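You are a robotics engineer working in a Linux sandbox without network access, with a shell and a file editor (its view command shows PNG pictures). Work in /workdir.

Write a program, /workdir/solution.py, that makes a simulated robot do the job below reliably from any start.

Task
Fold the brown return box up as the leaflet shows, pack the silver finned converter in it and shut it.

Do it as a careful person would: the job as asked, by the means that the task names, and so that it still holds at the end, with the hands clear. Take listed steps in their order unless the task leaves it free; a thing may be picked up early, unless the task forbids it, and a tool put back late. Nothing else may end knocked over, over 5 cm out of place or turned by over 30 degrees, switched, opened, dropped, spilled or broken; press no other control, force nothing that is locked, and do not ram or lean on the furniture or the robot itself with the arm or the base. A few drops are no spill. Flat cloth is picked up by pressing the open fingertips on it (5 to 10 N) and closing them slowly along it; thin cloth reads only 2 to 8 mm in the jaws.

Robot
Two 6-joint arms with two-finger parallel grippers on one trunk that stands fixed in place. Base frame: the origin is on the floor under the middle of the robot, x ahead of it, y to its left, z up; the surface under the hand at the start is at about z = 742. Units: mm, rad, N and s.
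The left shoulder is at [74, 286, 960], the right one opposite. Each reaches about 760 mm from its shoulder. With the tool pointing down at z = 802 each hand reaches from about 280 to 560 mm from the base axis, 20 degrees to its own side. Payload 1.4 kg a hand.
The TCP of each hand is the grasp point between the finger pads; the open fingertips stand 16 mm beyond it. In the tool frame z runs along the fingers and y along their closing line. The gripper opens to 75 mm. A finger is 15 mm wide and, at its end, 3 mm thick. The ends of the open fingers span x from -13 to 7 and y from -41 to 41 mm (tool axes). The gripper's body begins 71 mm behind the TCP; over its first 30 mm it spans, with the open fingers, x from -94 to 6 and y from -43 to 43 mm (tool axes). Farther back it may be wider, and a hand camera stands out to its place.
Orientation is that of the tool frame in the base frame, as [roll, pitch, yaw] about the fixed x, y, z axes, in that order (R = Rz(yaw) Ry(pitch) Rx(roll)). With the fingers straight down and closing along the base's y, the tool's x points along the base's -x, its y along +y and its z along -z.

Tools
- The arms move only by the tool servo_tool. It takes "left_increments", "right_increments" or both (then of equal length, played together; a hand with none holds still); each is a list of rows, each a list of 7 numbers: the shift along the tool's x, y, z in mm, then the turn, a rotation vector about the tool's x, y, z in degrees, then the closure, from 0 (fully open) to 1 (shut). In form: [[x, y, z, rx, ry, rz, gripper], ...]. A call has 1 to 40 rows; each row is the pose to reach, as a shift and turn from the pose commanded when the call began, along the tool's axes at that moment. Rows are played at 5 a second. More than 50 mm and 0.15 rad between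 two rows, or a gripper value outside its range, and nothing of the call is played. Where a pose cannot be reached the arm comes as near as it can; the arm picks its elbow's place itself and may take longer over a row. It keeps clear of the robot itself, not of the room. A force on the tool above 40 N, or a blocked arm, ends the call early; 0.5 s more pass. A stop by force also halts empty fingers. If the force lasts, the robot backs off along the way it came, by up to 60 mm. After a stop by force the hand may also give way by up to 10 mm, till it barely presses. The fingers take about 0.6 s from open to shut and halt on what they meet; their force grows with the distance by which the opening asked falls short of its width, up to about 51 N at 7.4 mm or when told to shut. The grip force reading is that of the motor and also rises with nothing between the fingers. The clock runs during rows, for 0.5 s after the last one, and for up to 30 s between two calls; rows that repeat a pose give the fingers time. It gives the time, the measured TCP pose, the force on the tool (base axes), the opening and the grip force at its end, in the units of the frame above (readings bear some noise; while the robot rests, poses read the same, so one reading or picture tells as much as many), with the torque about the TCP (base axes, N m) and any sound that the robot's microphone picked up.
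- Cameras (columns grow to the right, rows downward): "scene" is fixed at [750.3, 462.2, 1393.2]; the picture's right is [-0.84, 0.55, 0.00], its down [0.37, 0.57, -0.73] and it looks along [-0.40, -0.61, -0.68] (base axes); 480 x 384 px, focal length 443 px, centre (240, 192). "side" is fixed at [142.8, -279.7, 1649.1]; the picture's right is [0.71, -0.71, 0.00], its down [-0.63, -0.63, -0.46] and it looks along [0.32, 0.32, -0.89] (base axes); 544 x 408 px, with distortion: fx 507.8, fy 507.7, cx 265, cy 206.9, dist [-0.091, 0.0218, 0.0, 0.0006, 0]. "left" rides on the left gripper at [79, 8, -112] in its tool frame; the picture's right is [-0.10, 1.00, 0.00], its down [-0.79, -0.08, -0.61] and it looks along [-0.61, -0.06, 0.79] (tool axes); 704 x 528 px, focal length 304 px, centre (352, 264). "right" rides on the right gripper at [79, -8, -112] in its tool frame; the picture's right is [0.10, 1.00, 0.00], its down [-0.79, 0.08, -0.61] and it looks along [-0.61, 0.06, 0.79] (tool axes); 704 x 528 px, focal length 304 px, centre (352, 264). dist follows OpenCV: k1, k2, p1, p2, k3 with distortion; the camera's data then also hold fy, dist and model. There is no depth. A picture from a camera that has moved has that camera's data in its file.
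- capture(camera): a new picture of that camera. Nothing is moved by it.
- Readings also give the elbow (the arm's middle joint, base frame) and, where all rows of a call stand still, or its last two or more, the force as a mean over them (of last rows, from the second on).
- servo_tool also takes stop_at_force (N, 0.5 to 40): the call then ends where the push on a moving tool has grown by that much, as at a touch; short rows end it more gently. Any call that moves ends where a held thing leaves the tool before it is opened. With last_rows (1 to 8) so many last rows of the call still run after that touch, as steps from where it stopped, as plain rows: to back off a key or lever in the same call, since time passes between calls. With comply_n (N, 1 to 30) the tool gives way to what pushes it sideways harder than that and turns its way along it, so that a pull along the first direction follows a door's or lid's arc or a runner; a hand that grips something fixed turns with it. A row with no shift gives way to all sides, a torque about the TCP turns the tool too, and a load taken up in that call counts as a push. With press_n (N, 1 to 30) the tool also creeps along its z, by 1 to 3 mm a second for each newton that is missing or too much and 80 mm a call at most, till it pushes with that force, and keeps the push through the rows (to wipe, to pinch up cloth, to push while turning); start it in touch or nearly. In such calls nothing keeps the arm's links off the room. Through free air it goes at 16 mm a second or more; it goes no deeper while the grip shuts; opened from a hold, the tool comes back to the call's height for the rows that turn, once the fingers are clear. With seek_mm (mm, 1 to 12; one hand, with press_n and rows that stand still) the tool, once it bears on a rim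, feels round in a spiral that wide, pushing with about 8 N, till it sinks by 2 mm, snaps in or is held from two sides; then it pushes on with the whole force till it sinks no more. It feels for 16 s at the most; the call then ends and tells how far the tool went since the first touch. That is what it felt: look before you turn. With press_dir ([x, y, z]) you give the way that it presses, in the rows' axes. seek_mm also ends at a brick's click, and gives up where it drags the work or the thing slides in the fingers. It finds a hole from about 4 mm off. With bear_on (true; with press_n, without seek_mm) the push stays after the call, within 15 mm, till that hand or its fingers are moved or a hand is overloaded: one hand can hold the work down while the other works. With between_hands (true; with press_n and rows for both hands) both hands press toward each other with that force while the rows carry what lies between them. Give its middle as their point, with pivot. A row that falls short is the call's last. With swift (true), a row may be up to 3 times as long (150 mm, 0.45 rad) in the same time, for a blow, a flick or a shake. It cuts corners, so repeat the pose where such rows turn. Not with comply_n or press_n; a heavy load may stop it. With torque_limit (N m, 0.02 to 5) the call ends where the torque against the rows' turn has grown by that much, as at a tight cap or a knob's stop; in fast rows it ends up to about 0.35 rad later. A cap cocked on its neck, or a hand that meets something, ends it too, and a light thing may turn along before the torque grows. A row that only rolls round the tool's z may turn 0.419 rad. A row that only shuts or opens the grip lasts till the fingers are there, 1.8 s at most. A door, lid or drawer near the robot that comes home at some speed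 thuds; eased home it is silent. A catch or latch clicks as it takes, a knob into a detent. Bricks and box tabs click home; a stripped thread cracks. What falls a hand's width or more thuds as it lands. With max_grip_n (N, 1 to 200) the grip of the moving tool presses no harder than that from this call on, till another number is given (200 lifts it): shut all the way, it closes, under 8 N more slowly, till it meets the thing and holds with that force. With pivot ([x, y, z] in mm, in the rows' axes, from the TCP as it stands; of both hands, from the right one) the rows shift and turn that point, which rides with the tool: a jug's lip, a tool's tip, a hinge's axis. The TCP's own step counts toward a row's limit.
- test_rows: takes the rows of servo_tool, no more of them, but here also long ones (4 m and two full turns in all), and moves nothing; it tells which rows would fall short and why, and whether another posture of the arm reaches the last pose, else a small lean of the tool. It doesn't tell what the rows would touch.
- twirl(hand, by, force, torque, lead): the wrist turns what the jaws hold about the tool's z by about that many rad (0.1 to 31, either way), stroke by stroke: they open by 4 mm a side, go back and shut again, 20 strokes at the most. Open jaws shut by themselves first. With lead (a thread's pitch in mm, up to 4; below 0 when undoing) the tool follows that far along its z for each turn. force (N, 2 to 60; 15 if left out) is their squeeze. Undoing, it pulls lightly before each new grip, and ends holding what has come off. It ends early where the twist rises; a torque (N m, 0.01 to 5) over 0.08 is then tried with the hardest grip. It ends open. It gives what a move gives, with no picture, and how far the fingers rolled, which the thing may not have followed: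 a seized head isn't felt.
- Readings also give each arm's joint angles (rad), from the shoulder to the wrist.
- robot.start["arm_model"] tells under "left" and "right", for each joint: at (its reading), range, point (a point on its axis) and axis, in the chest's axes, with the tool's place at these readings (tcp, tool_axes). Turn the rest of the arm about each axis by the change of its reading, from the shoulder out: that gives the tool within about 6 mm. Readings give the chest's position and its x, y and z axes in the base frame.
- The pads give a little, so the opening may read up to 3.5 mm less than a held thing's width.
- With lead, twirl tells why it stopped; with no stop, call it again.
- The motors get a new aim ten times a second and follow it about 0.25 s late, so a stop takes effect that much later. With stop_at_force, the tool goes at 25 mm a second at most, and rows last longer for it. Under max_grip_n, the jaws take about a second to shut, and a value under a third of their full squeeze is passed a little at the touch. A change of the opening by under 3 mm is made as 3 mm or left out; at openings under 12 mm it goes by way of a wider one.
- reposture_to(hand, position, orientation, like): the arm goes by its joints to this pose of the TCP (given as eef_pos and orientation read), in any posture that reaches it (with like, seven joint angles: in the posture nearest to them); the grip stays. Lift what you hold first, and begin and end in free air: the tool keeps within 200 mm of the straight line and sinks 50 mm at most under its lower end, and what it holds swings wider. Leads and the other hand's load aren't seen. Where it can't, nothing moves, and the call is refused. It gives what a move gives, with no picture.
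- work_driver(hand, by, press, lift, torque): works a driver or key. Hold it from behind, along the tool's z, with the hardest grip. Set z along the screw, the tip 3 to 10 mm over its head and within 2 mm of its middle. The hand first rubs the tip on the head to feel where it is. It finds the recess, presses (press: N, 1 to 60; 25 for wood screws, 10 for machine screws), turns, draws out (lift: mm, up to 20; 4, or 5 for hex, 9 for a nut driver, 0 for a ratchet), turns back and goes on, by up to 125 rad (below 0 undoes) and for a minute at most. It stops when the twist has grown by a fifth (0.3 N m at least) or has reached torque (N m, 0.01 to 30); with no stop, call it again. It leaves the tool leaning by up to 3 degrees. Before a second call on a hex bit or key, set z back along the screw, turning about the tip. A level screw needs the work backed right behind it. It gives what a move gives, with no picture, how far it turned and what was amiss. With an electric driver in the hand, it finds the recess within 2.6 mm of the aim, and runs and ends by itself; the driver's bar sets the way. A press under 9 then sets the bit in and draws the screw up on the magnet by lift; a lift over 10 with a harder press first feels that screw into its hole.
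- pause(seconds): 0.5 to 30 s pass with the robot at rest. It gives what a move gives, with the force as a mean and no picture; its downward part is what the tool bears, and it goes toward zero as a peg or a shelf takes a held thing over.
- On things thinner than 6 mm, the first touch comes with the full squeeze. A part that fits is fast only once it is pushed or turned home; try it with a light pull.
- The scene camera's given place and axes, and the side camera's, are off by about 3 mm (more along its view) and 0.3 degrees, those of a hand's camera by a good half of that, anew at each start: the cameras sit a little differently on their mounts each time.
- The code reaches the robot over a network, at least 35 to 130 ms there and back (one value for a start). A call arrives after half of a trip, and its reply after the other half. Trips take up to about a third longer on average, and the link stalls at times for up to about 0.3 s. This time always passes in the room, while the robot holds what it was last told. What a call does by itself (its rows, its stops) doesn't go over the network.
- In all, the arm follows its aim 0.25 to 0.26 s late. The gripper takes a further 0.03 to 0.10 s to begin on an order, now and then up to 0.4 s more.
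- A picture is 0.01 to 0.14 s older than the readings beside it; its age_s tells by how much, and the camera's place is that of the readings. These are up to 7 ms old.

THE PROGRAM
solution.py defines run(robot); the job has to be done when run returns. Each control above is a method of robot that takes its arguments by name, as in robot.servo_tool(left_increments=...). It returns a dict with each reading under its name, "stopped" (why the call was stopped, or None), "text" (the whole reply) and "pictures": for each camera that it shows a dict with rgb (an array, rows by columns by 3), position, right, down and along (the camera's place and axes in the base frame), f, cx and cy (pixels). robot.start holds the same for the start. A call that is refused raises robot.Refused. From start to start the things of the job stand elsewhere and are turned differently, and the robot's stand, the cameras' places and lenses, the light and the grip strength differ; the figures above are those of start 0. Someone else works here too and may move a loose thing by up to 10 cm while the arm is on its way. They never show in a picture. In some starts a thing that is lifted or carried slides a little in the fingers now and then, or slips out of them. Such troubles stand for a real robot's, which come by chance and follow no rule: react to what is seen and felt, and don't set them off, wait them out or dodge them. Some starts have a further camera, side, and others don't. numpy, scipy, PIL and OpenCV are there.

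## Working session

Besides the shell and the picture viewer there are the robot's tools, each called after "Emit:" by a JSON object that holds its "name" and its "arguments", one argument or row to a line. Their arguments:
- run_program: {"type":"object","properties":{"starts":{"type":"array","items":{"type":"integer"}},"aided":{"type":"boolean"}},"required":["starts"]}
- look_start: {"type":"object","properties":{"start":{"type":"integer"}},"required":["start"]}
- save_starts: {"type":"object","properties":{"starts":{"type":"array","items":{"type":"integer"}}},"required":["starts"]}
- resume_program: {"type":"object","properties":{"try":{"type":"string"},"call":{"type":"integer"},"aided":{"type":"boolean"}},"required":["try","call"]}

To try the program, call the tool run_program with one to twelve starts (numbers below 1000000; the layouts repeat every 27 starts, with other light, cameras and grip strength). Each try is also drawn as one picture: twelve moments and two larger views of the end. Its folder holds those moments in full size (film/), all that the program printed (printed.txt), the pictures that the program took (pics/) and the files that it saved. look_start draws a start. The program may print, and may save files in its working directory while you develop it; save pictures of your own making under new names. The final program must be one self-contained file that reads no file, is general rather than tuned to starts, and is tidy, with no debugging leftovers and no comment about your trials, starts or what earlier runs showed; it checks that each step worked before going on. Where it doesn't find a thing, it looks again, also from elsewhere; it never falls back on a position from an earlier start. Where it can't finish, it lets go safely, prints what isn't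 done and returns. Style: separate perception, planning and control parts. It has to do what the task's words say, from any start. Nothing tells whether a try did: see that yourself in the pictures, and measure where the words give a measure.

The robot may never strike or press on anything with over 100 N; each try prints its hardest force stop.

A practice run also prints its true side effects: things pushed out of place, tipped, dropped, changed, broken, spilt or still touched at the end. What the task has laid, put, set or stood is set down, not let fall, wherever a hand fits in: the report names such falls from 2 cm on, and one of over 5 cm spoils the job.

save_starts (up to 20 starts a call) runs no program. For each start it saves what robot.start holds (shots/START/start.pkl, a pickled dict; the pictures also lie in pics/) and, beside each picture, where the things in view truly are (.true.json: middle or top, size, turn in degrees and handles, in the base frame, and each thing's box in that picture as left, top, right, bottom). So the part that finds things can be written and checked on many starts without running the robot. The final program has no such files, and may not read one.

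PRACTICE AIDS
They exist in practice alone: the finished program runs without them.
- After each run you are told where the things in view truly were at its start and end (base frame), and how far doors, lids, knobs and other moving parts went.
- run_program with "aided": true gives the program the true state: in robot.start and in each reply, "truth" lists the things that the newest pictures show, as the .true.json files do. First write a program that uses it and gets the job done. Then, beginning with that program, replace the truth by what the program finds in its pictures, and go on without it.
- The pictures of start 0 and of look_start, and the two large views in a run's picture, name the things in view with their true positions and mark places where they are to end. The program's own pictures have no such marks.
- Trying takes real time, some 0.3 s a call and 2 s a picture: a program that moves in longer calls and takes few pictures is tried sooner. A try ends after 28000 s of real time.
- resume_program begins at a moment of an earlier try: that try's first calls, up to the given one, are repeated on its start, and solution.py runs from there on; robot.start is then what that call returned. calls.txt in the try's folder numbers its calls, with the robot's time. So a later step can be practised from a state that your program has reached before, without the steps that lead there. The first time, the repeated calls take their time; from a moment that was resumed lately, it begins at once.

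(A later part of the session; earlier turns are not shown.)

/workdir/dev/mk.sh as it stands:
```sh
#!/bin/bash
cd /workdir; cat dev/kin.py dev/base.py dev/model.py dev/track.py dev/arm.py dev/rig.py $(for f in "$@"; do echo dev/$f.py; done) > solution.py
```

```bash
cd /workdir; awk '$1>=354 && $1<=392' runs/071_start79/trace.txt | sed -E 's/ (lbe|rbe)-?[0-9]+//g; s/ o\[[^]]*\]//; s/\| \[[^]]*\]//' | cut -c1-130; grep -E "look|STOP|heard" runs/071_start79/log.txt | tail -n +5| cut -c1-170 | head
```

```text
354 r aim (-18 11 59) is (-25 13 50) open 42.0 F[-1.3 -2.1 1.3]  ls81 rs83 lfe86 rfe87 fw74 wt46 iw52
355 r aim (-15 10 62) is (-22 13 51) open 42.0 F[-1.9 -2.3 1.0]  ls81 rs83 lfe86 rfe87 fw75 wt45 iw52
356 r aim (-11 9 56) is (-22 13 43) open 42.2 F[-2.8 -1.5 4.1]  ls81 rs83 lfe86 rfe86 fw73 wt50 iw60
357 r aim (-8 8 58) is (-21 13 42) open 42.2 F[-4.3 -3.7 4.5]  ls82 rs83 lfe90 rfe87 fw76 wt50 iw60
358 r aim (-5 8 53) is (-21 12 40) open 39.4 F[-2.3 -0.9 4.0]  ls82 rs83 lfe90 rfe87 fw77 wt48 iw65
359 r aim (-1 7 52) is (-20 12 36) open 39.4 F[-2.3 -0.9 4.4]  ls85 rs84 lfe91 rfe87 fw79 wt49 iw70
360 r aim (-1 7 46) is (-22 13 33) open 36.7 F[-5.4 -3.7 5.4]  ls86 rs84 lfe91 rfe88 fw80 wt47 iw76
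361 r aim (2 7 45) is (-23 12 29) open 36.5 F[-3.6 -1.6 3.7]  ls86 rs86 lfe88 rfe88 fw82 wt51 iw78
362 r aim (-52 12 6) is (-54 12 4) open 28.7 F[0.2 -1.6 5.3]  ls85 rs85 lfe89 rfe89 fw87 wt56 iw94
363 r aim (-45 12 4) is (-45 12 4) open 12.7 F[0.3 -0.3 0.7]  ls87 rs87 lfe90 rfe90 fw90 wt60 iw114
364 l aim (33 12 5) is (34 10 1) open 0.0 F[-0.1 -1.0 28.0]  ls87 rs87 lfe90 rfe90 fw90 wt60 iw114
365 r aim (-51 12 7) is (-51 12 5) open 12.3 F[8.0 5.3 -2.4]  ls87 rs87 lfe90 rfe90 fw90 wt60 iw114
366 r aim (-46 12 16) is (-46 13 17) open 12.5 F[-6.6 -6.7 -4.0]  ls87 rs87 lfe90 rfe90 fw90 wt57 iw115
367 r aim (-46 12 18) is (-46 14 17) open 8.3 F[-0.4 0.2 0.7]  ls87 rs87 lfe90 rfe90 fw91 wt59 iw120
368 l aim (33 12 75) is (36 16 61) open 0.0 F[0.5 -0.3 -2.0]  ls87 rs87 lfe90 rfe90 fw91 wt60 iw120
369 r aim (-46 12 18) is (-46 13 17) open 8.3 F[6.3 3.9 1.1]  ls87 rs87 lfe90 rfe90 fw91 wt60 iw120
370 N  F  ls87 rs87 lfe90 rfe90 fw91 wt60 iw120
371 l aim (35 45 90) is (35 46 88) open 0.0 F[1.6 0.2 -1.6]  ls87 rs87 lfe90 rfe90 fw91 wt60 iw120
372 l aim (-25 55 62) is (-25 57 65) open 0.0 F[0.1 1.4 1.1]  ls87 rs87 lfe90 rfe90 fw91 wt60 iw120
373 l aim (-50 55 52) is (-48 56 53) open 0.0 F[-0.5 1.4 3.5]  ls87 rs87 lfe90 rfe90 fw91 wt60 iw120
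374 l aim (-51 54 51) is (-50 56 52) open 0.0 F[0.4 1.3 1.1]  ls87 rs87 lfe90 rfe90 fw91 wt60 iw120
375 l aim (-50 55 41) is (-49 55 43) open 0.0 F[-2.3 2.0 24.4]  ls87 rs87 lfe90 rfe90 fw91 wt60 iw119
376 r aim (-46 12 6) is (-46 13 17) open 8.5 F[-0.7 -0.5 26.8]  ls87 rs87 lfe90 rfe90 fw91 wt61 iw118
377 r aim (-46 12 6) is (-46 13 17) open 8.5 F[-0.7 -2.0 3.7]  ls87 rs87 lfe90 rfe90 fw91 wt61 iw118
378 r aim (-46 12 20) is (-45 15 28) open 16.0 F[2.6 0.8 -0.7]  ls88 rs88 lfe89 rfe89 fw89 wt73 iw100
379 r aim (-46 12 18) is (-45 15 28) open 10.3 F[-4.8 -3.3 0.0]  ls88 rs88 lfe90 rfe90 fw90 wt71 iw102
380 r aim (-46 12 18) is (-45 15 27) open 10.4 F[-3.5 -2.5 2.8]  ls88 rs88 lfe90 rfe90 fw90 wt71 iw102
381 r aim (-46 12 6) is (-46 14 28) open 10.4 F[-1.2 -1.1 29.2]  ls88 rs88 lfe90 rfe90 fw90 wt71 iw102
382 r aim (-46 12 6) is (-44 15 27) open 10.4 F[-3.0 -3.3 5.9]  ls88 rs88 lfe90 rfe90 fw90 wt71 iw102
383 r aim (-46 12 20) is (-43 15 31) open 15.3 F[-1.2 -1.6 -0.3]  ls88 rs88 lfe89 rfe89 fw89 wt73 iw100
384 r aim (-46 12 18) is (-45 15 31) open 10.0 F[6.1 3.9 2.5]  ls88 rs88 lfe90 rfe90 fw89 wt72 iw101
385 r aim (-46 12 18) is (-45 14 31) open 10.3 F[-1.3 -1.9 4.3]  ls88 rs88 lfe90 rfe90 fw89 wt72 iw101
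386 r aim (-46 12 6) is (-44 11 4) open 13.9 F[-2.9 -0.7 22.1]  ls88 rs88 lfe90 rfe90 fw89 wt72 iw101
387 r aim (-46 12 6) is (-44 12 5) open 13.8 F[4.1 2.6 0.2]  ls88 rs88 lfe90 rfe90 fw89 wt72 iw101
388 l aim (35 65 85) is (25 67 82) open 0.0 F[3.3 -12.0 -6.6]  ls88 rs88 lfe90 rfe90 fw90 wt71 iw105
389 r aim (-46 12 10) is (12 20 33) open 21.4 F[-2.9 9.8 3.8]  ls88 rs88 lfe89 rfe89 fw89 wt71 iw104
390 r aim (-46 12 10) is (12 20 33) open 21.4 F[-2.8 11.0 2.9]  ls88 rs88 lfe89 rfe89 fw89 wt71 iw104
391 r aim (-46 12 10) is (9 19 32) open 25.2 F[-5.9 5.7 4.1]  ls88 rs88 lfe89 rfe89 fw89 wt70 iw104 bw4 lid3
392 r aim (-46 4 105) is (-9 7 73) open 25.7 F[-1.1 10.1 -7.2]  ls87 rs87 lfe89 rfe89 fw89 wt71 iw98
   STOP call 328 stopped in row 10 (right hand): the held thing left the tool; the commanded pose is now the measured one
  look 4 (call 344) [381.5, 61.3, 92.7] misfit 0.02 err [-7.2, 0.3, -0.2] ls 75/? rs 72/? lbe -40/-43 rbe -43/-69 fw 48/45 wt 1/23 iw 50/31 
  look 5 (call 346) [381.5, 64.1, 92.9] misfit 0.02 err [-7.3, 3.1, 0.0] ls 74/74 rs 73/77 lbe -40/-43 rbe -46/-69 fw 45/45 wt 1/23 iw 51/31 
  look 6 (call 349) [381.5, 64.9, 92.9] misfit 0.01 err [-6.9, 2.9, 0.1] ls 80/81 rs 84/83 lbe -42/-42 rbe -69/-68 fw 45/45 wt 5/23 iw 51/31 
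   STOP call 363 stopped in row 10 (right hand): the held thing left the tool; the commanded pose is now the measured one
   STOP call 397 stopped (right hand): the held thing left the tool; the commanded pose is now the measured one
   STOP call 398 stopped in row 7 (right hand): the held thing left the tool; the commanded pose is now the measured one
```

```bash
cd /workdir; for s in 60 66 80 63 54 62 55; do echo "--- $s"; a=$(grep "== 11 " runs/070_start$s/log.txt | sed -E 's/.*call ([0-9]+).*/\1/'); b=$(grep "== 12 " runs/070_start$s/log.txt | sed -E 's/.*call ([0-9]+).*/\1/'); awk -v a=$a -v b=$b '$1>a && $1<b' runs/070_start$s/trace.txt | grep -E "r aim \(-4[56] 12 (18|6|10)\)|l aim \(-50 55 41|l aim \(35 65" | sed -E 's/ (lbe|rbe|lfe|rfe|ls|rs)-?[0-9]+//g; s/ o\[[^]]*\]//; s/\| \[[^]]*\]//; s/aim \([^)]*\) is //; s/^[0-9]+ //; s/F\[[-0-9.]+ [-0-9.]+ ([-0-9.]+)\]/Fz\1/' | tr '\n' ';' | sed 's/  */ /g; s/open //g'; echo; grep -c heard runs/070_start$s/log.txt; done
```

```text
--- 60
r (-44 14 16) 13.8 Fz-7.5 fw89 wt72 iw99 bw7;r (-58 27 27) 12.5 Fz-0.4 fw89 wt71 iw102;l (-32 64 5) 0.0 Fz14.5 fw90 wt70 iw110;r (-56 26 4) 9.0 Fz19.1 fw90 wt74 iw106;r (-57 27 3) 9.0 Fz-3.1 fw90 wt74 iw106;r (-56 28 40) 6.7 Fz1.0 fw90 wt74 iw105;r (-54 28 40) 6.7 Fz2.2 fw90 wt74 iw105;r (-56 29 39) 6.7 Fz29.2 fw90 wt75 iw104;r (-55 28 40) 6.7 Fz5.6 fw90 wt74 iw104;r (-55 29 40) 6.7 Fz2.1 fw90 wt75 iw104;r (-56 28 40) 6.7 Fz3.1 fw90 wt75 iw104;r (-56 30 39) 6.7 Fz29.5 fw90 wt76 iw104;r (-56 28 40) 6.7 Fz6.1 fw90 wt76 iw104;l (34 67 81) 0.0 Fz-1.7 fw90 wt76 iw104;r (-58 30 39) 19.8 Fz6.1 fw89 wt75 iw103;r (-58 30 39) 19.8 Fz5.5 fw89 wt75 iw103;r (-58 30 41) 24.0 Fz-0.4 fw89 wt75 iw103;
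1
--- 66
r (-47 12 9) 8.7 Fz-4.8 fw90 wt71 iw109 bw2;r (-47 13 18) 9.2 Fz-0.9 fw90 wt72 iw108;l (-33 60 12) 0.0 Fz16.9 fw90 wt74 iw107 lw4;r (-50 8 4) 9.2 Fz23.1 fw90 wt76 iw104;r (-50 8 4) 9.2 Fz0.0 fw90 wt76 iw104;r (-49 15 27) 9.0 Fz0.3 fw90 wt75 iw106 lw2;r (-50 15 27) 8.7 Fz2.2 fw90 wt74 iw106;r (-49 11 7) 9.2 Fz22.5 fw90 wt81 iw100;r (-49 11 6) 9.0 Fz0.2 fw90 wt81 iw100;l (34 67 82) 0.0 Fz-3.4 fw90 wt81 iw100;r (-47 11 8) 20.0 Fz-0.5 fw89 wt79 iw99;r (-47 12 8) 20.0 Fz0.0 fw89 wt79 iw99;r (-47 12 9) 23.9 Fz-0.5 fw89 wt79 iw99;
1
--- 80
r (-45 10 9) 12.2 Fz-5.1 fw89 wt71 iw103 bw3;r (-53 20 18) 9.1 Fz0.1 fw90 wt73 iw107;l (-34 61 8) 0.0 Fz16.5 fw90 wt73 iw107 lw2;r (-53 16 3) 9.4 Fz23.3 fw90 wt75 iw105;r (-55 17 3) 9.4 Fz0.6 fw90 wt75 iw105;r (-52 20 29) 9.1 Fz1.9 fw90 wt76 iw103;r (-53 21 29) 9.1 Fz4.1 fw90 wt76 iw104;r (-53 21 26) 9.1 Fz29.4 fw90 wt76 iw104;r (-52 21 29) 9.1 Fz5.4 fw90 wt76 iw103;r (-52 20 29) 9.1 Fz0.5 fw90 wt76 iw103;r (-52 20 29) 9.1 Fz3.2 fw90 wt76 iw103;r (-53 21 27) 9.1 Fz29.4 fw90 wt77 iw103;r (-52 20 29) 9.1 Fz5.9 fw90 wt77 iw103;l (34 67 83) 0.0 Fz0.8 fw90 wt79 iw102;r (-56 23 6) 19.9 Fz-1.0 fw89 wt78 iw100;r (-56 23 6) 19.9 Fz-1.0 fw89 wt78 iw100;r (-53 19 10) 23.8 Fz0.1 fw89 wt78 iw100;
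1
--- 63
r (-48 16 20) 8.6 Fz-0.3 fw90 wt70 iw111;r (-45 11 21) 8.5 Fz-0.1 fw90 wt69 iw111;l (-50 55 44) 0.0 Fz23.7 fw90 wt70 iw110;r (-45 11 20) 8.7 Fz27.3 fw90 wt74 iw107;r (-45 10 19) 8.7 Fz5.1 fw90 wt74 iw106;r (-44 14 29) 8.8 Fz1.3 fw90 wt80 iw100;r (-44 14 29) 8.8 Fz2.8 fw90 wt80 iw100;l (34 65 83) 0.0 Fz-3.6 fw90 wt80 iw100;r (-45 11 13) 19.8 Fz0.2 fw89 wt80 iw99;r (-45 11 13) 19.8 Fz0.6 fw89 wt80 iw99;r (-46 12 11) 23.8 Fz0.8 fw89 wt80 iw99;
1
--- 54
r (-48 15 17) 8.6 Fz-3.8 fw90 wt71 iw109 bw2;r (-48 15 16) 8.6 Fz-0.3 fw90 wt72 iw108;l (-49 58 42) 0.0 Fz24.5 fw90 wt73 iw107;r (-46 12 15) 8.8 Fz25.1 fw90 wt80 iw100;r (-46 12 14) 8.8 Fz1.6 fw90 wt80 iw100;l (25 67 76) 0.0 Fz-8.5 fw90 wt80 iw100;r (16 25 38) 21.3 Fz4.8 fw89 wt81 iw98 bw4 lid2;r (16 25 38) 21.3 Fz3.2 fw89 wt81 iw98 bw4 lid2;r (14 23 36) 25.0 Fz3.3 fw89 wt81 iw98 bw4;
1
--- 62
r (-48 15 10) 8.8 Fz-7.1 fw90 wt71 iw109 bw3;r (-49 15 11) 8.7 Fz-2.2 fw90 wt74 iw107;l (-50 50 43) 0.0 Fz22.8 fw90 wt76 iw105;r (-47 7 3) 8.7 Fz22.1 fw90 wt83 iw98;r (-47 9 4) 8.7 Fz-0.9 fw90 wt84 iw97;l (24 66 78) 0.0 Fz-7.5 fw89 wt84 iw97;r (17 24 31) 21.9 Fz2.6 fw90 wt84 iw95 bw2;r (17 24 31) 21.9 Fz2.2 fw90 wt84 iw95 bw2;r (12 23 30) 25.1 Fz3.4 fw89 wt84 iw95 bw3;
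1
--- 55
r (-49 13 10) 8.7 Fz-5.4 fw90 wt70 iw110 bw3;r (-47 14 14) 9.1 Fz-0.9 fw90 wt72 iw108;l (-48 53 43) 0.0 Fz22.4 fw90 wt80 iw101;l (34 64 83) 0.0 Fz-1.3 fw90 wt80 iw101;r (-47 10 13) 20.1 Fz1.3 fw89 wt80 iw99;r (-47 10 13) 20.1 Fz0.0 fw89 wt80 iw99;r (-46 11 12) 23.9 Fz1.1 fw89 wt80 iw99;
1
```

```bash
cd /workdir; ls; wc -l src/*.py; cat src/mk.sh
```

```text
dev
pics
runs
shots
solution.py
src
start0
v
  126 src/1_head.py
  281 src/2_models.py
  344 src/3_perception.py
  253 src/4_control.py
  574 src/5_planning.py
  445 src/6_job.py
 2023 total
#!/bin/bash
# mk.sh [dev]  -> /workdir/solution.py
cd /workdir/src; python3 - "$@" <<'P'
import glob,sys,os
parts=[open(f).read().strip('\n') for f in sorted(glob.glob('[0-9]_*.py'))]
if len(sys.argv)>1: parts.append(open('/workdir/dev/wrap.py').read().replace('FROM = None','FROM = %r'%(tuple(sys.argv[2:4]) or None,)).replace('LAST = None','LAST = %s'%os.environ.get('LAST')).replace('AT = None','AT = %s'%os.environ.get('AT')))
open('/workdir/solution.py','w').write('\n\n\n'.join(parts)+'\n')
P
```

```bash
cd /workdir; cat src/6_job.py
```

```text
# -------------------------------------------------------------------------------------- the job

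PROPPED = ("left side", "right side", "left back ear", "right back ear")
LOCKED = {"front wall": 89, "wall top": 81, "inner wall": 98, "left side": 88, "right side": 88, "left front ear": 90, "right front ear": 90}
WINGS = ("right wing", "left wing")
LOOKOUTS = ((165, 165), (110, 200), (210, 190))


@dataclass(frozen=True)
class Step:
    """A goal, the test that it is reached, the action that gets there, and the panels that may move meanwhile.

    `fixes` are the angles that the box's make settles once the goal is reached."""

    goal: str
    reached: object
    action: object
    panels: tuple = ()
    attempts: int = 4
    fixes: dict = field(default_factory=dict)


class Job:
    def __init__(self, robot):
        self.rig = Rig(robot)
        self.arms = self.rig.arms
        self.models = {hand: arm.model for hand, arm in self.arms.items()}
        self.box = Box(WORK_CENTRE)
        self.strip = self.sites = self.converter = None
        self.holds = {}
        self.watched = ()
        self.attempt = 0
        self.creased = set()
        self.packed = False

    def steps(self):
        def folded(name, least):
            return lambda: self.box.angles[name] * np.sign(least) >= abs(least)

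        def creased(name):
            return lambda: name in self.creased and self.box.angles[name] > 80

        def box_at(site, distance=12, angle=6):
            return lambda: near(self.box.place, getattr(self.sites, site), distance, angle)

        yield Step("find the blank and calibrate the arms on it", lambda: self.sites is not None, self.calibrate)
        yield Step("put the converter out of the way", self.converter_parked, self.park_converter, attempts=7)
        yield Step("lay the blank straight", box_at("sides"), lambda: self.drag(self.sites.sides), attempts=7)
        for hand in HANDS:
            name = f"{hand} side"
            yield Step(f"fold up the {name}", folded(name, 52), partial(self.fold_side, hand), (name,))
        for hand in HANDS[::-1]:
            side, front, back = (f"{hand} {part}" for part in ("side", "front ear", "back ear"))
            yield Step(f"fold in the {front}", folded(front, 72), partial(self.fold_ear, front, 160, 80), (side, front))
            yield Step(f"prop the {side} on its back ear", folded(back, -38), partial(self.fold_ear, back, -130, 88), (side, back))
        yield Step("turn the box crosswise", box_at("front"), self.turn_box, PROPPED, 6)
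        yield Step("lift the front wall", folded("front wall", 17), self.lift_front, FRONT + PROPPED)
        yield Step("crease the front wall's top", lambda: sum(self.box.angles[name] for name in FRONT) > 65, self.bend_front, FRONT + PROPPED)
        yield Step("roll the inner wall in and lock its tabs", folded("front wall", 76), self.lock_front, FRONT + PROPPED, 5, LOCKED)
        yield Step("draw the box within reach", box_at("back", 16, 8), lambda: self.move_box_by_clamp(self.sites.back))
        for hand in HANDS:
            name = f"{hand} back ear"
            yield Step(f"fold in the {name}", folded(name, 45), partial(self.fold_in_back_ear, name), (name,))
            yield Step(f"crease the {name}", creased(name), partial(self.crease_back_ear, name), (name,))
        yield Step("raise the back wall", folded("back wall", 26), self.raise_back_wall, ("back wall", "lid"))
        for name in WINGS:
            yield Step(f"fold the {name}", folded(name, 66), partial(self.fold_wing, name), ("back wall", name))
        for name in WINGS:
            yield Step(f"crease the {name}", creased(name), partial(self.crease_wing, name), ("back wall", name))
        yield Step("fold the flap", folded("flap", 56), self.fold_flap, ("back wall", "lid", "flap"))
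        yield Step("pack the converter", lambda: self.packed, self.pack, ("back wall",), attempts=6)
        yield Step("shut the lid", lambda: self.box.angles["back wall"] > 78 < self.box.angles["lid"], self.shut, ("back wall", "lid"))

    def achieve(self, step):
        """Work at a step until a look at the box shows that it is done."""
        self.watched = step.panels
        for self.attempt in range(step.attempts):
            if step.reached():
                break
            try:
                step.action()
                self.look()
            except Trouble as trouble:
                print(f"Trying to {step.goal}: {trouble}.")
                self.start_afresh()
        if not step.reached():
            return False
        self.expect(step.fixes)
        return True

    def start_afresh(self):
        self.let_go()
        try:
            if self.sites is not None:
                self.look()
        except Trouble as trouble:
            print(f"Looking again: {trouble}.")

    def let_go(self):
        """Both hands let go of what they hold and draw clear of the box."""
        for hand in sorted(HANDS, key=lambda hand: hand in self.holds):
            for _ in range(3):
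                try:
                    self.release(hand)
                    break
                except Trouble as trouble:
                    print(f"Drawing back the {hand} hand: {trouble}.")

    # Looking

    def free_hands(self):
        """The hands that hold nothing; the one that reaches farther across comes first."""
        return sorted(set(HANDS) - set(self.holds), key=lambda hand: SIDE_OF[hand] * (self.arms[hand].aim.point[1] - self.box.place[1]))

    def views_from(self, place, out, height, opening=0):
        """Views by the free hands alone: an arm under load bends, which puts its camera off."""
        hands = self.free_hands()
        for hand in hands:
            self.rig.hop(hand, perch(hand, place, out, height, opening))
        return [self.rig.view(hand) for hand in hands]

    def look(self):
        """Find the box anew, from other places too if need be."""
        for lookout in LOOKOUTS:
            views = self.views_from(self.box.place, *lookout)
            box = find_box(views, self.box, self.watched)
            if box is not None:
                self.box = box
                return views
        raise Trouble("the box is not to be seen")

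    def check_box_in_place(self):
        before = self.box.place
        self.look()
        if not near(before, self.box.place, 12, 7):
            raise Trouble("the box has moved")

    def find_blank(self):
        for offset in (0, -70, 70):
            views = self.views_from(WORK_CENTRE + (0, offset, 0), 130, 200, WIDE_OPEN)
            for view in views:
                box = search_box([view], Box(WORK_CENTRE), 200, 180)
                if blank_in_camera(view, box) is not None:
                    return box
        raise Trouble("the blank is not to be seen")

    def calibrate(self):
        """Both cameras view the flat blank from many postures, which tells where the hands truly are."""
        self.box = self.find_blank()
        views = self.views_from(self.box.place, *LOOKOUTS[0], WIDE_OPEN)
        for hand in HANDS:
            self.rig.hop(OTHER[hand], aside(OTHER[hand], self.box.place))
            for aim in calibration_aims(self.models[hand], hand, self.box):
                self.rig.hop(hand, aim)
                views.append(self.rig.view(hand))
            self.rig.hop(hand, perch(hand, self.box.place))
        views += self.views_from(self.box.place, *LOOKOUTS[0], WIDE_OPEN)
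        poses = [blank_in_camera(view, search_box([view], self.box, 60, 18)) for view in views]
        sightings = [(view, *found) for view, found in zip(views, poses) if found is not None]
        if min(sum(view.hand == hand for view, _, _ in sightings) for hand in HANDS) < 12:
            raise Trouble("the blank shows in too few pictures")
        errors, place, misses = calibrate(self.models, sightings, self.box.place)
        if np.percentile(misses, 90) > 12:
            raise Trouble("the blank has moved")
        for hand, arm in self.arms.items():
            tips = tips_in_camera(arm.model, [view for view in views if view.hand == hand])
            arm.recalibrate(errors[hand], tips)
        for view in views:
            view.camera = self.models[view.hand].camera(view.joints)
        self.box = Box(place)
        self.strip = find_strip(views, self.box)
        self.sites = choose_sites(self.strip)

    def locate_converter(self):
        """Look for the converter where it was seen last, then all over the strip."""
        self.let_go()
        spots = [(self.strip.front + x, self.strip.right + y) for x, y in ((130, 110), (250, 130), (60, 190), (250, 280), (130, 300))]
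        for x, y in ([] if self.converter is None else [self.converter[:2] + (0, 60)]) + spots:
            self.converter = find_converter(self.views_from((x, y), 110, 190), self.strip, np.array([x + 40, y - 30]), 250)
            if self.converter is not None:
                return
        raise Trouble("the converter is not to be seen")

    # Holding and working

    def release(self, hand):
        """The hand lets go, draws back along its fingers and rises."""
        arm = self.arms[hand]
        aim = arm.aim.eased()
        if aim.point[2] < TABLE + 100:
            loose = aim.opened(max(aim.opening, 24) if arm.opening > 1.2 else 0)
            away = loose.raised(6).drawn_back(45)
            self.rig.run(hand, Stroke([arm.aim.eased(0.5), aim], 10, 0), Stroke([loose], rest=2, grip=FULL_GRIP),
                         Stroke([loose.raised(6), away, away.raised(max(TABLE + 105 - away.point[2], 0))], 15, 0))
        self.holds.pop(hand, None)

    def hold(self, hand, plan):
        """Hold the box down at the planned spot, unless the hand does so already."""
        if self.holds.get(hand) is plan:
            return
        self.let_go()
        self.holds[hand] = plan
        self.rig.hop(OTHER[hand], perch(OTHER[hand], self.box.place))
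        self.rig.hop(hand, plan(self.box, hand).raised(67))
        self.check_box_in_place()
        self.rig.run(hand, *press_strokes(plan(self.box, hand)))
        self.check_box_in_place()

    def clamp(self):
        """The right hand takes the box by its doubled front wall, unless it has it already."""
        if self.holds.get("right") is on_front_wall:
            return
        self.let_go()
        self.look()
        self.holds["right"] = on_front_wall
        self.perform("right", [Stroke([on_front_wall(self.box, z, 36) for z in (85, 52)]), Stroke([on_front_wall(self.box, 14, 36)], 10),
                               Stroke([on_front_wall(self.box, 14, 0)], rest=6, grip=30)])
        if not 5 < self.arms["right"].opening < 14:
            raise Trouble("the fingers missed the front wall")
        self.check_box_in_place()

    def perform(self, hand, strokes):
        self.rig.hop(hand, strokes[0].aims[0])
        self.rig.run(hand, *strokes)

    def pinch(self, hand, pinch):
        self.perform(hand, pinch.take)
        if not 0.8 < self.arms[hand].opening < 5:
            raise Trouble("the fingers missed the card")
        self.rig.run(hand, *pinch.turn, *pinch.let_go)

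    def squeeze(self, name, strokes):
        """The left hand squeezes a crease flat, which two layers of card between its fingers confirm."""
        self.perform("left", strokes[:-1])
        if 4 < self.arms["left"].opening < 9.5:
            self.creased.add(name)
            self.expect({name: 94})
        self.rig.run("left", strokes[-1])

    def expect(self, angles):
        self.box = self.box.folded(angles)

    def move_box_by_clamp(self, site):
        self.clamp()
        if not near(self.box.place, site, 12, 6):
            grasp = inv(self.box.frame) @ self.arms["right"].aim.pose
            start, end = (Aim(frame @ grasp, 0) for frame in (self.box.frame, on_table(site)))
            self.rig.run("right", Stroke([start.raised(4), end.raised(4), end.pushing((0, 0, -10))], 10, 2, 0.06))
            self.box = self.box.at(site)
            self.look()

    def carry_converter(self, plan):
        """Take the converter where it is seen from right above it, and set it down as planned."""
        for _ in range(3):
            carry = plan(self.converter)
            if carry is None:
                raise Trouble("the converter is out of reach")
            hand, arm, before = carry.hand, self.arms[carry.hand], self.converter
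            self.rig.hop(OTHER[hand], aside(OTHER[hand], self.box.place))
            self.rig.hop(hand, carry.take.opened(WIDE_OPEN).raised(67))
            self.converter = find_converter([self.rig.view(hand)], self.strip, before, 130)
            if self.converter is None:
                raise Trouble("the converter is gone")
            if norm(self.converter[:2] - before[:2]) < 25 and abs(wrap(self.converter[2] - before[2], 180)) < 15:
                break
        carry = plan(self.converter)
        if carry is None or carry.hand != hand:
            raise Trouble("the converter has moved")
        self.perform(hand, [Stroke([carry.take.opened(WIDE_OPEN).raised(height) for height in (67, 35)], within=3, tries=2)])
        self.rig.run(hand, Stroke([carry.take.opened(WIDE_OPEN).moved(arm.bias * (1, 1, 0))], 12), Stroke([carry.take], rest=5, grip=FULL_GRIP))
        if not 44 < arm.opening < 55:
            self.open_and_rise(hand, WIDE_OPEN)
            raise Trouble("the fingers missed the converter")
        try:
            self.rig.play(hand, arm.path(Stroke(carry.way, 12)))
            self.rig.run(hand, Stroke(carry.way[-1:], within=2))
            self.rig.play(hand, arm.path(Stroke([carry.put.moved(arm.bias * (1, 1, 0))], 6, 2)))
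            self.converter = np.r_[carry.put.point[:2], wrap(place_of(carry.put.pose)[2], 180)]
        except Trouble:
            if arm.opening > 40:
                self.rig.play(hand, arm.path(Stroke([arm.aim.moved((0, 0, carry.put.point[2] - arm.aim.point[2]))], 6)))
            raise
        finally:
            self.open_and_rise(hand, 57)

    def open_and_rise(self, hand, opening):
        loose = self.arms[hand].aim.eased().opened(opening)
        self.rig.run(hand, Stroke([loose], rest=3), Stroke([loose.raised(70)], 10, 0))

    # The steps' actions

    def converter_parked(self):
        return self.converter is not None and near(self.converter, self.sites.parking, 28, 14)

    def park_converter(self):
        if covers(self.box, self.sites.parking, 45):
            return self.drag(self.box.place + (0, 70, 0))
        self.locate_converter()
        if not self.converter_parked():
            self.carry_converter(partial(plan_parking, self.models, self.strip, self.sites.parking))
            self.locate_converter()

    def drag(self, goal):
        route = drag_route(self.strip, self.box, goal)
        hand, strokes = drag_strokes(self.models, route)
        self.rig.hop(OTHER[hand], aside(OTHER[hand], self.box.place))
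        self.perform(hand, strokes)
        self.box = self.box.at(route[-1])

    def fold_side(self, hand):
        self.hold(OTHER[hand], hold_on_base)
        self.perform(hand, side_strokes(self.box, hand, 18 + self.attempt))
        self.expect({f"{hand} side": 69})

    def fold_ear(self, name, goal, wall_angle):
        hand = name.split()[0]
        self.hold(OTHER[hand], hold_on_lid)
        pinch = ear_pinch(self.models[hand], self.box, name, goal, wall_angle)
        self.pinch(hand, pinch)
        self.expect({name: spring_back(pinch.angle)})
        if goal < 0:
            self.expect({f"{hand} side": 80})

    def turn_box(self):
        self.let_go()
        self.look()
        hand, pinch, end = carry_by_side(self.models, self.box, self.sites.front)
        self.rig.hop(OTHER[hand], aside(OTHER[hand], self.box.place))
        self.pinch(hand, pinch)
        self.box = end

    def lift_front(self):
        self.hold("left", hold_between_ears)
        self.perform("right", front_lift_strokes(self.box, 12 + 2 * self.attempt))
        self.expect({"front wall": 36, "wall top": 2})

    def bend_front(self):
        self.hold("left", hold_between_ears)
        self.perform("right", front_bend_strokes(self.box))
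        self.expect({"front wall": 53, "wall top": 33, "inner wall": 8})

    def lock_front(self):
        """The right hand holds the inner wall over the slots while the left presses the tabs home."""
        right = self.arms["right"]
        self.hold("left", hold_between_ears)
        if self.box.angles["wall top"] + self.box.angles["inner wall"] > 88:
            self.perform("right", front_unbend_strokes(self.box))
            self.expect({"front wall": 31, "wall top": 31, "inner wall": 44})
            self.look()
        self.rig.clicks = 0
        self.perform("right", front_roll_strokes(self.box))
        if right.tips()[2, 3] > TABLE + 27:
            self.expect({"front wall": 53, "wall top": 50})
            raise Trouble("the inner wall does not pass the ears")
        self.expect({"front wall": 53, "wall top": 50, "inner wall": 55})
        self.rig.run("right", *front_squeeze_strokes(self.box))
        if not 6 < right.opening < 15:
            raise Trouble("the doubled wall is not between the fingers")
        self.holds.clear()
        self.rig.run("left", lift_stroke(self.arms["left"].aim))
        *press, leave = wall_top_strokes(self.box)
        for turn, grip in enumerate((12, 22, 8)):
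            take, slide = tab_strokes(self.box, grip, turn > 0)
            if not self.rig.clicks:
                self.rig.run("right", *take)
            if turn == 0:
                self.perform("left", press)
            if self.rig.clicks < 2:
                self.rig.run("right", *slide)
        if self.rig.clicks:
            self.expect(LOCKED)
        self.rig.run("left", leave)
        self.rig.run("right", Stroke([on_front_wall(self.box, 10, 20, v=FRONT_LINE, lean=10)], 8, 2, grip=FULL_GRIP))
        self.release("right")

    def fold_in_back_ear(self, name):
        self.hold("right", hold_on_front_wall)
        pinch = ear_pinch(self.models["left"], self.box, name, 150, 88, 9)
        self.pinch("left", pinch)
        self.expect({name: spring_back(pinch.angle)})

    def crease_back_ear(self, name):
        self.hold("right", hold_on_front_wall)
        self.squeeze(name, ear_squeeze_strokes(self.box, name))

    def raise_back_wall(self):
        self.clamp()
        level = self.arms["right"].aim.eased()
        reach, swing = lid_raise_strokes(self.box)
        self.rig.run("right", Stroke([pitched(self.box, level, 10)], 5, 1, 0.04))
        try:
            self.perform("left", reach)
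        finally:
            self.rig.run("right", Stroke([level.pushing((0, 0, -8))], 5, 1, 0.04))
        self.rig.run("left", *swing)
        self.expect({"back wall": 43})

    def fold_wing(self, name):
        self.move_box_by_clamp(self.sites.left_wing if name == "left wing" else self.sites.right_wing)
        pinch = wing_pinch(self.models["left"], self.box, name)
        self.pinch("left", pinch)
        self.expect({name: spring_back(pinch.angle)})

    def crease_wing(self, name):
        self.move_box_by_clamp(self.sites.packing)
        self.rig.run("right", Stroke([self.arms["right"].aim.pushing((0, 0, -20))], 5))
        self.squeeze(name, wing_squeeze_strokes(self.box, name))

    def fold_flap(self):
        self.hold("right", hold_on_front_wall)
        pinch = flap_pinch(self.models["left"], self.box)
        self.pinch("left", pinch)
        self.expect({"flap": spring_back(pinch.angle), "back wall": 22})

    def converter_in_box(self):
        place = find_converter(self.look(), self.strip, self.box.place, 40, TABLE + CARD)
        return place is not None and abs(wrap(place[2] - self.box.place[2] - 90, 180)) < 25

    def pack(self):
        self.let_go()
        if self.attempt == 0 or not self.converter_in_box():
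            self.locate_converter()
            self.look()
            turning, inside = apply(self.box.frame, [(-115, 0, 0), (1.7, 0, 0)])
            self.carry_converter(lambda start: plan_carry(self.models, start, turning, (*inside[:2], self.box.place[2] + 90), CARD, 48))
        self.packed = self.converter_in_box()

    def shut(self):
        self.hold("right", hold_on_front_wall)
        self.perform("left", lid_over_strokes(self.box))
        self.holds.clear()
        for hand, stroke in tuck_strokes(self.box):
            self.rig.run(hand, stroke)
        self.expect({"back wall": 88, "lid": 93, "flap": 90})


def run(robot):
    job = Job(robot)
    steps = list(job.steps())
    for index, step in enumerate(steps):
        if not job.achieve(step):
            job.let_go()
            print("Not done:", "; ".join(left.goal for left in steps[index:]) + ".")
            return
    print("The box is folded, packed and shut.")
```

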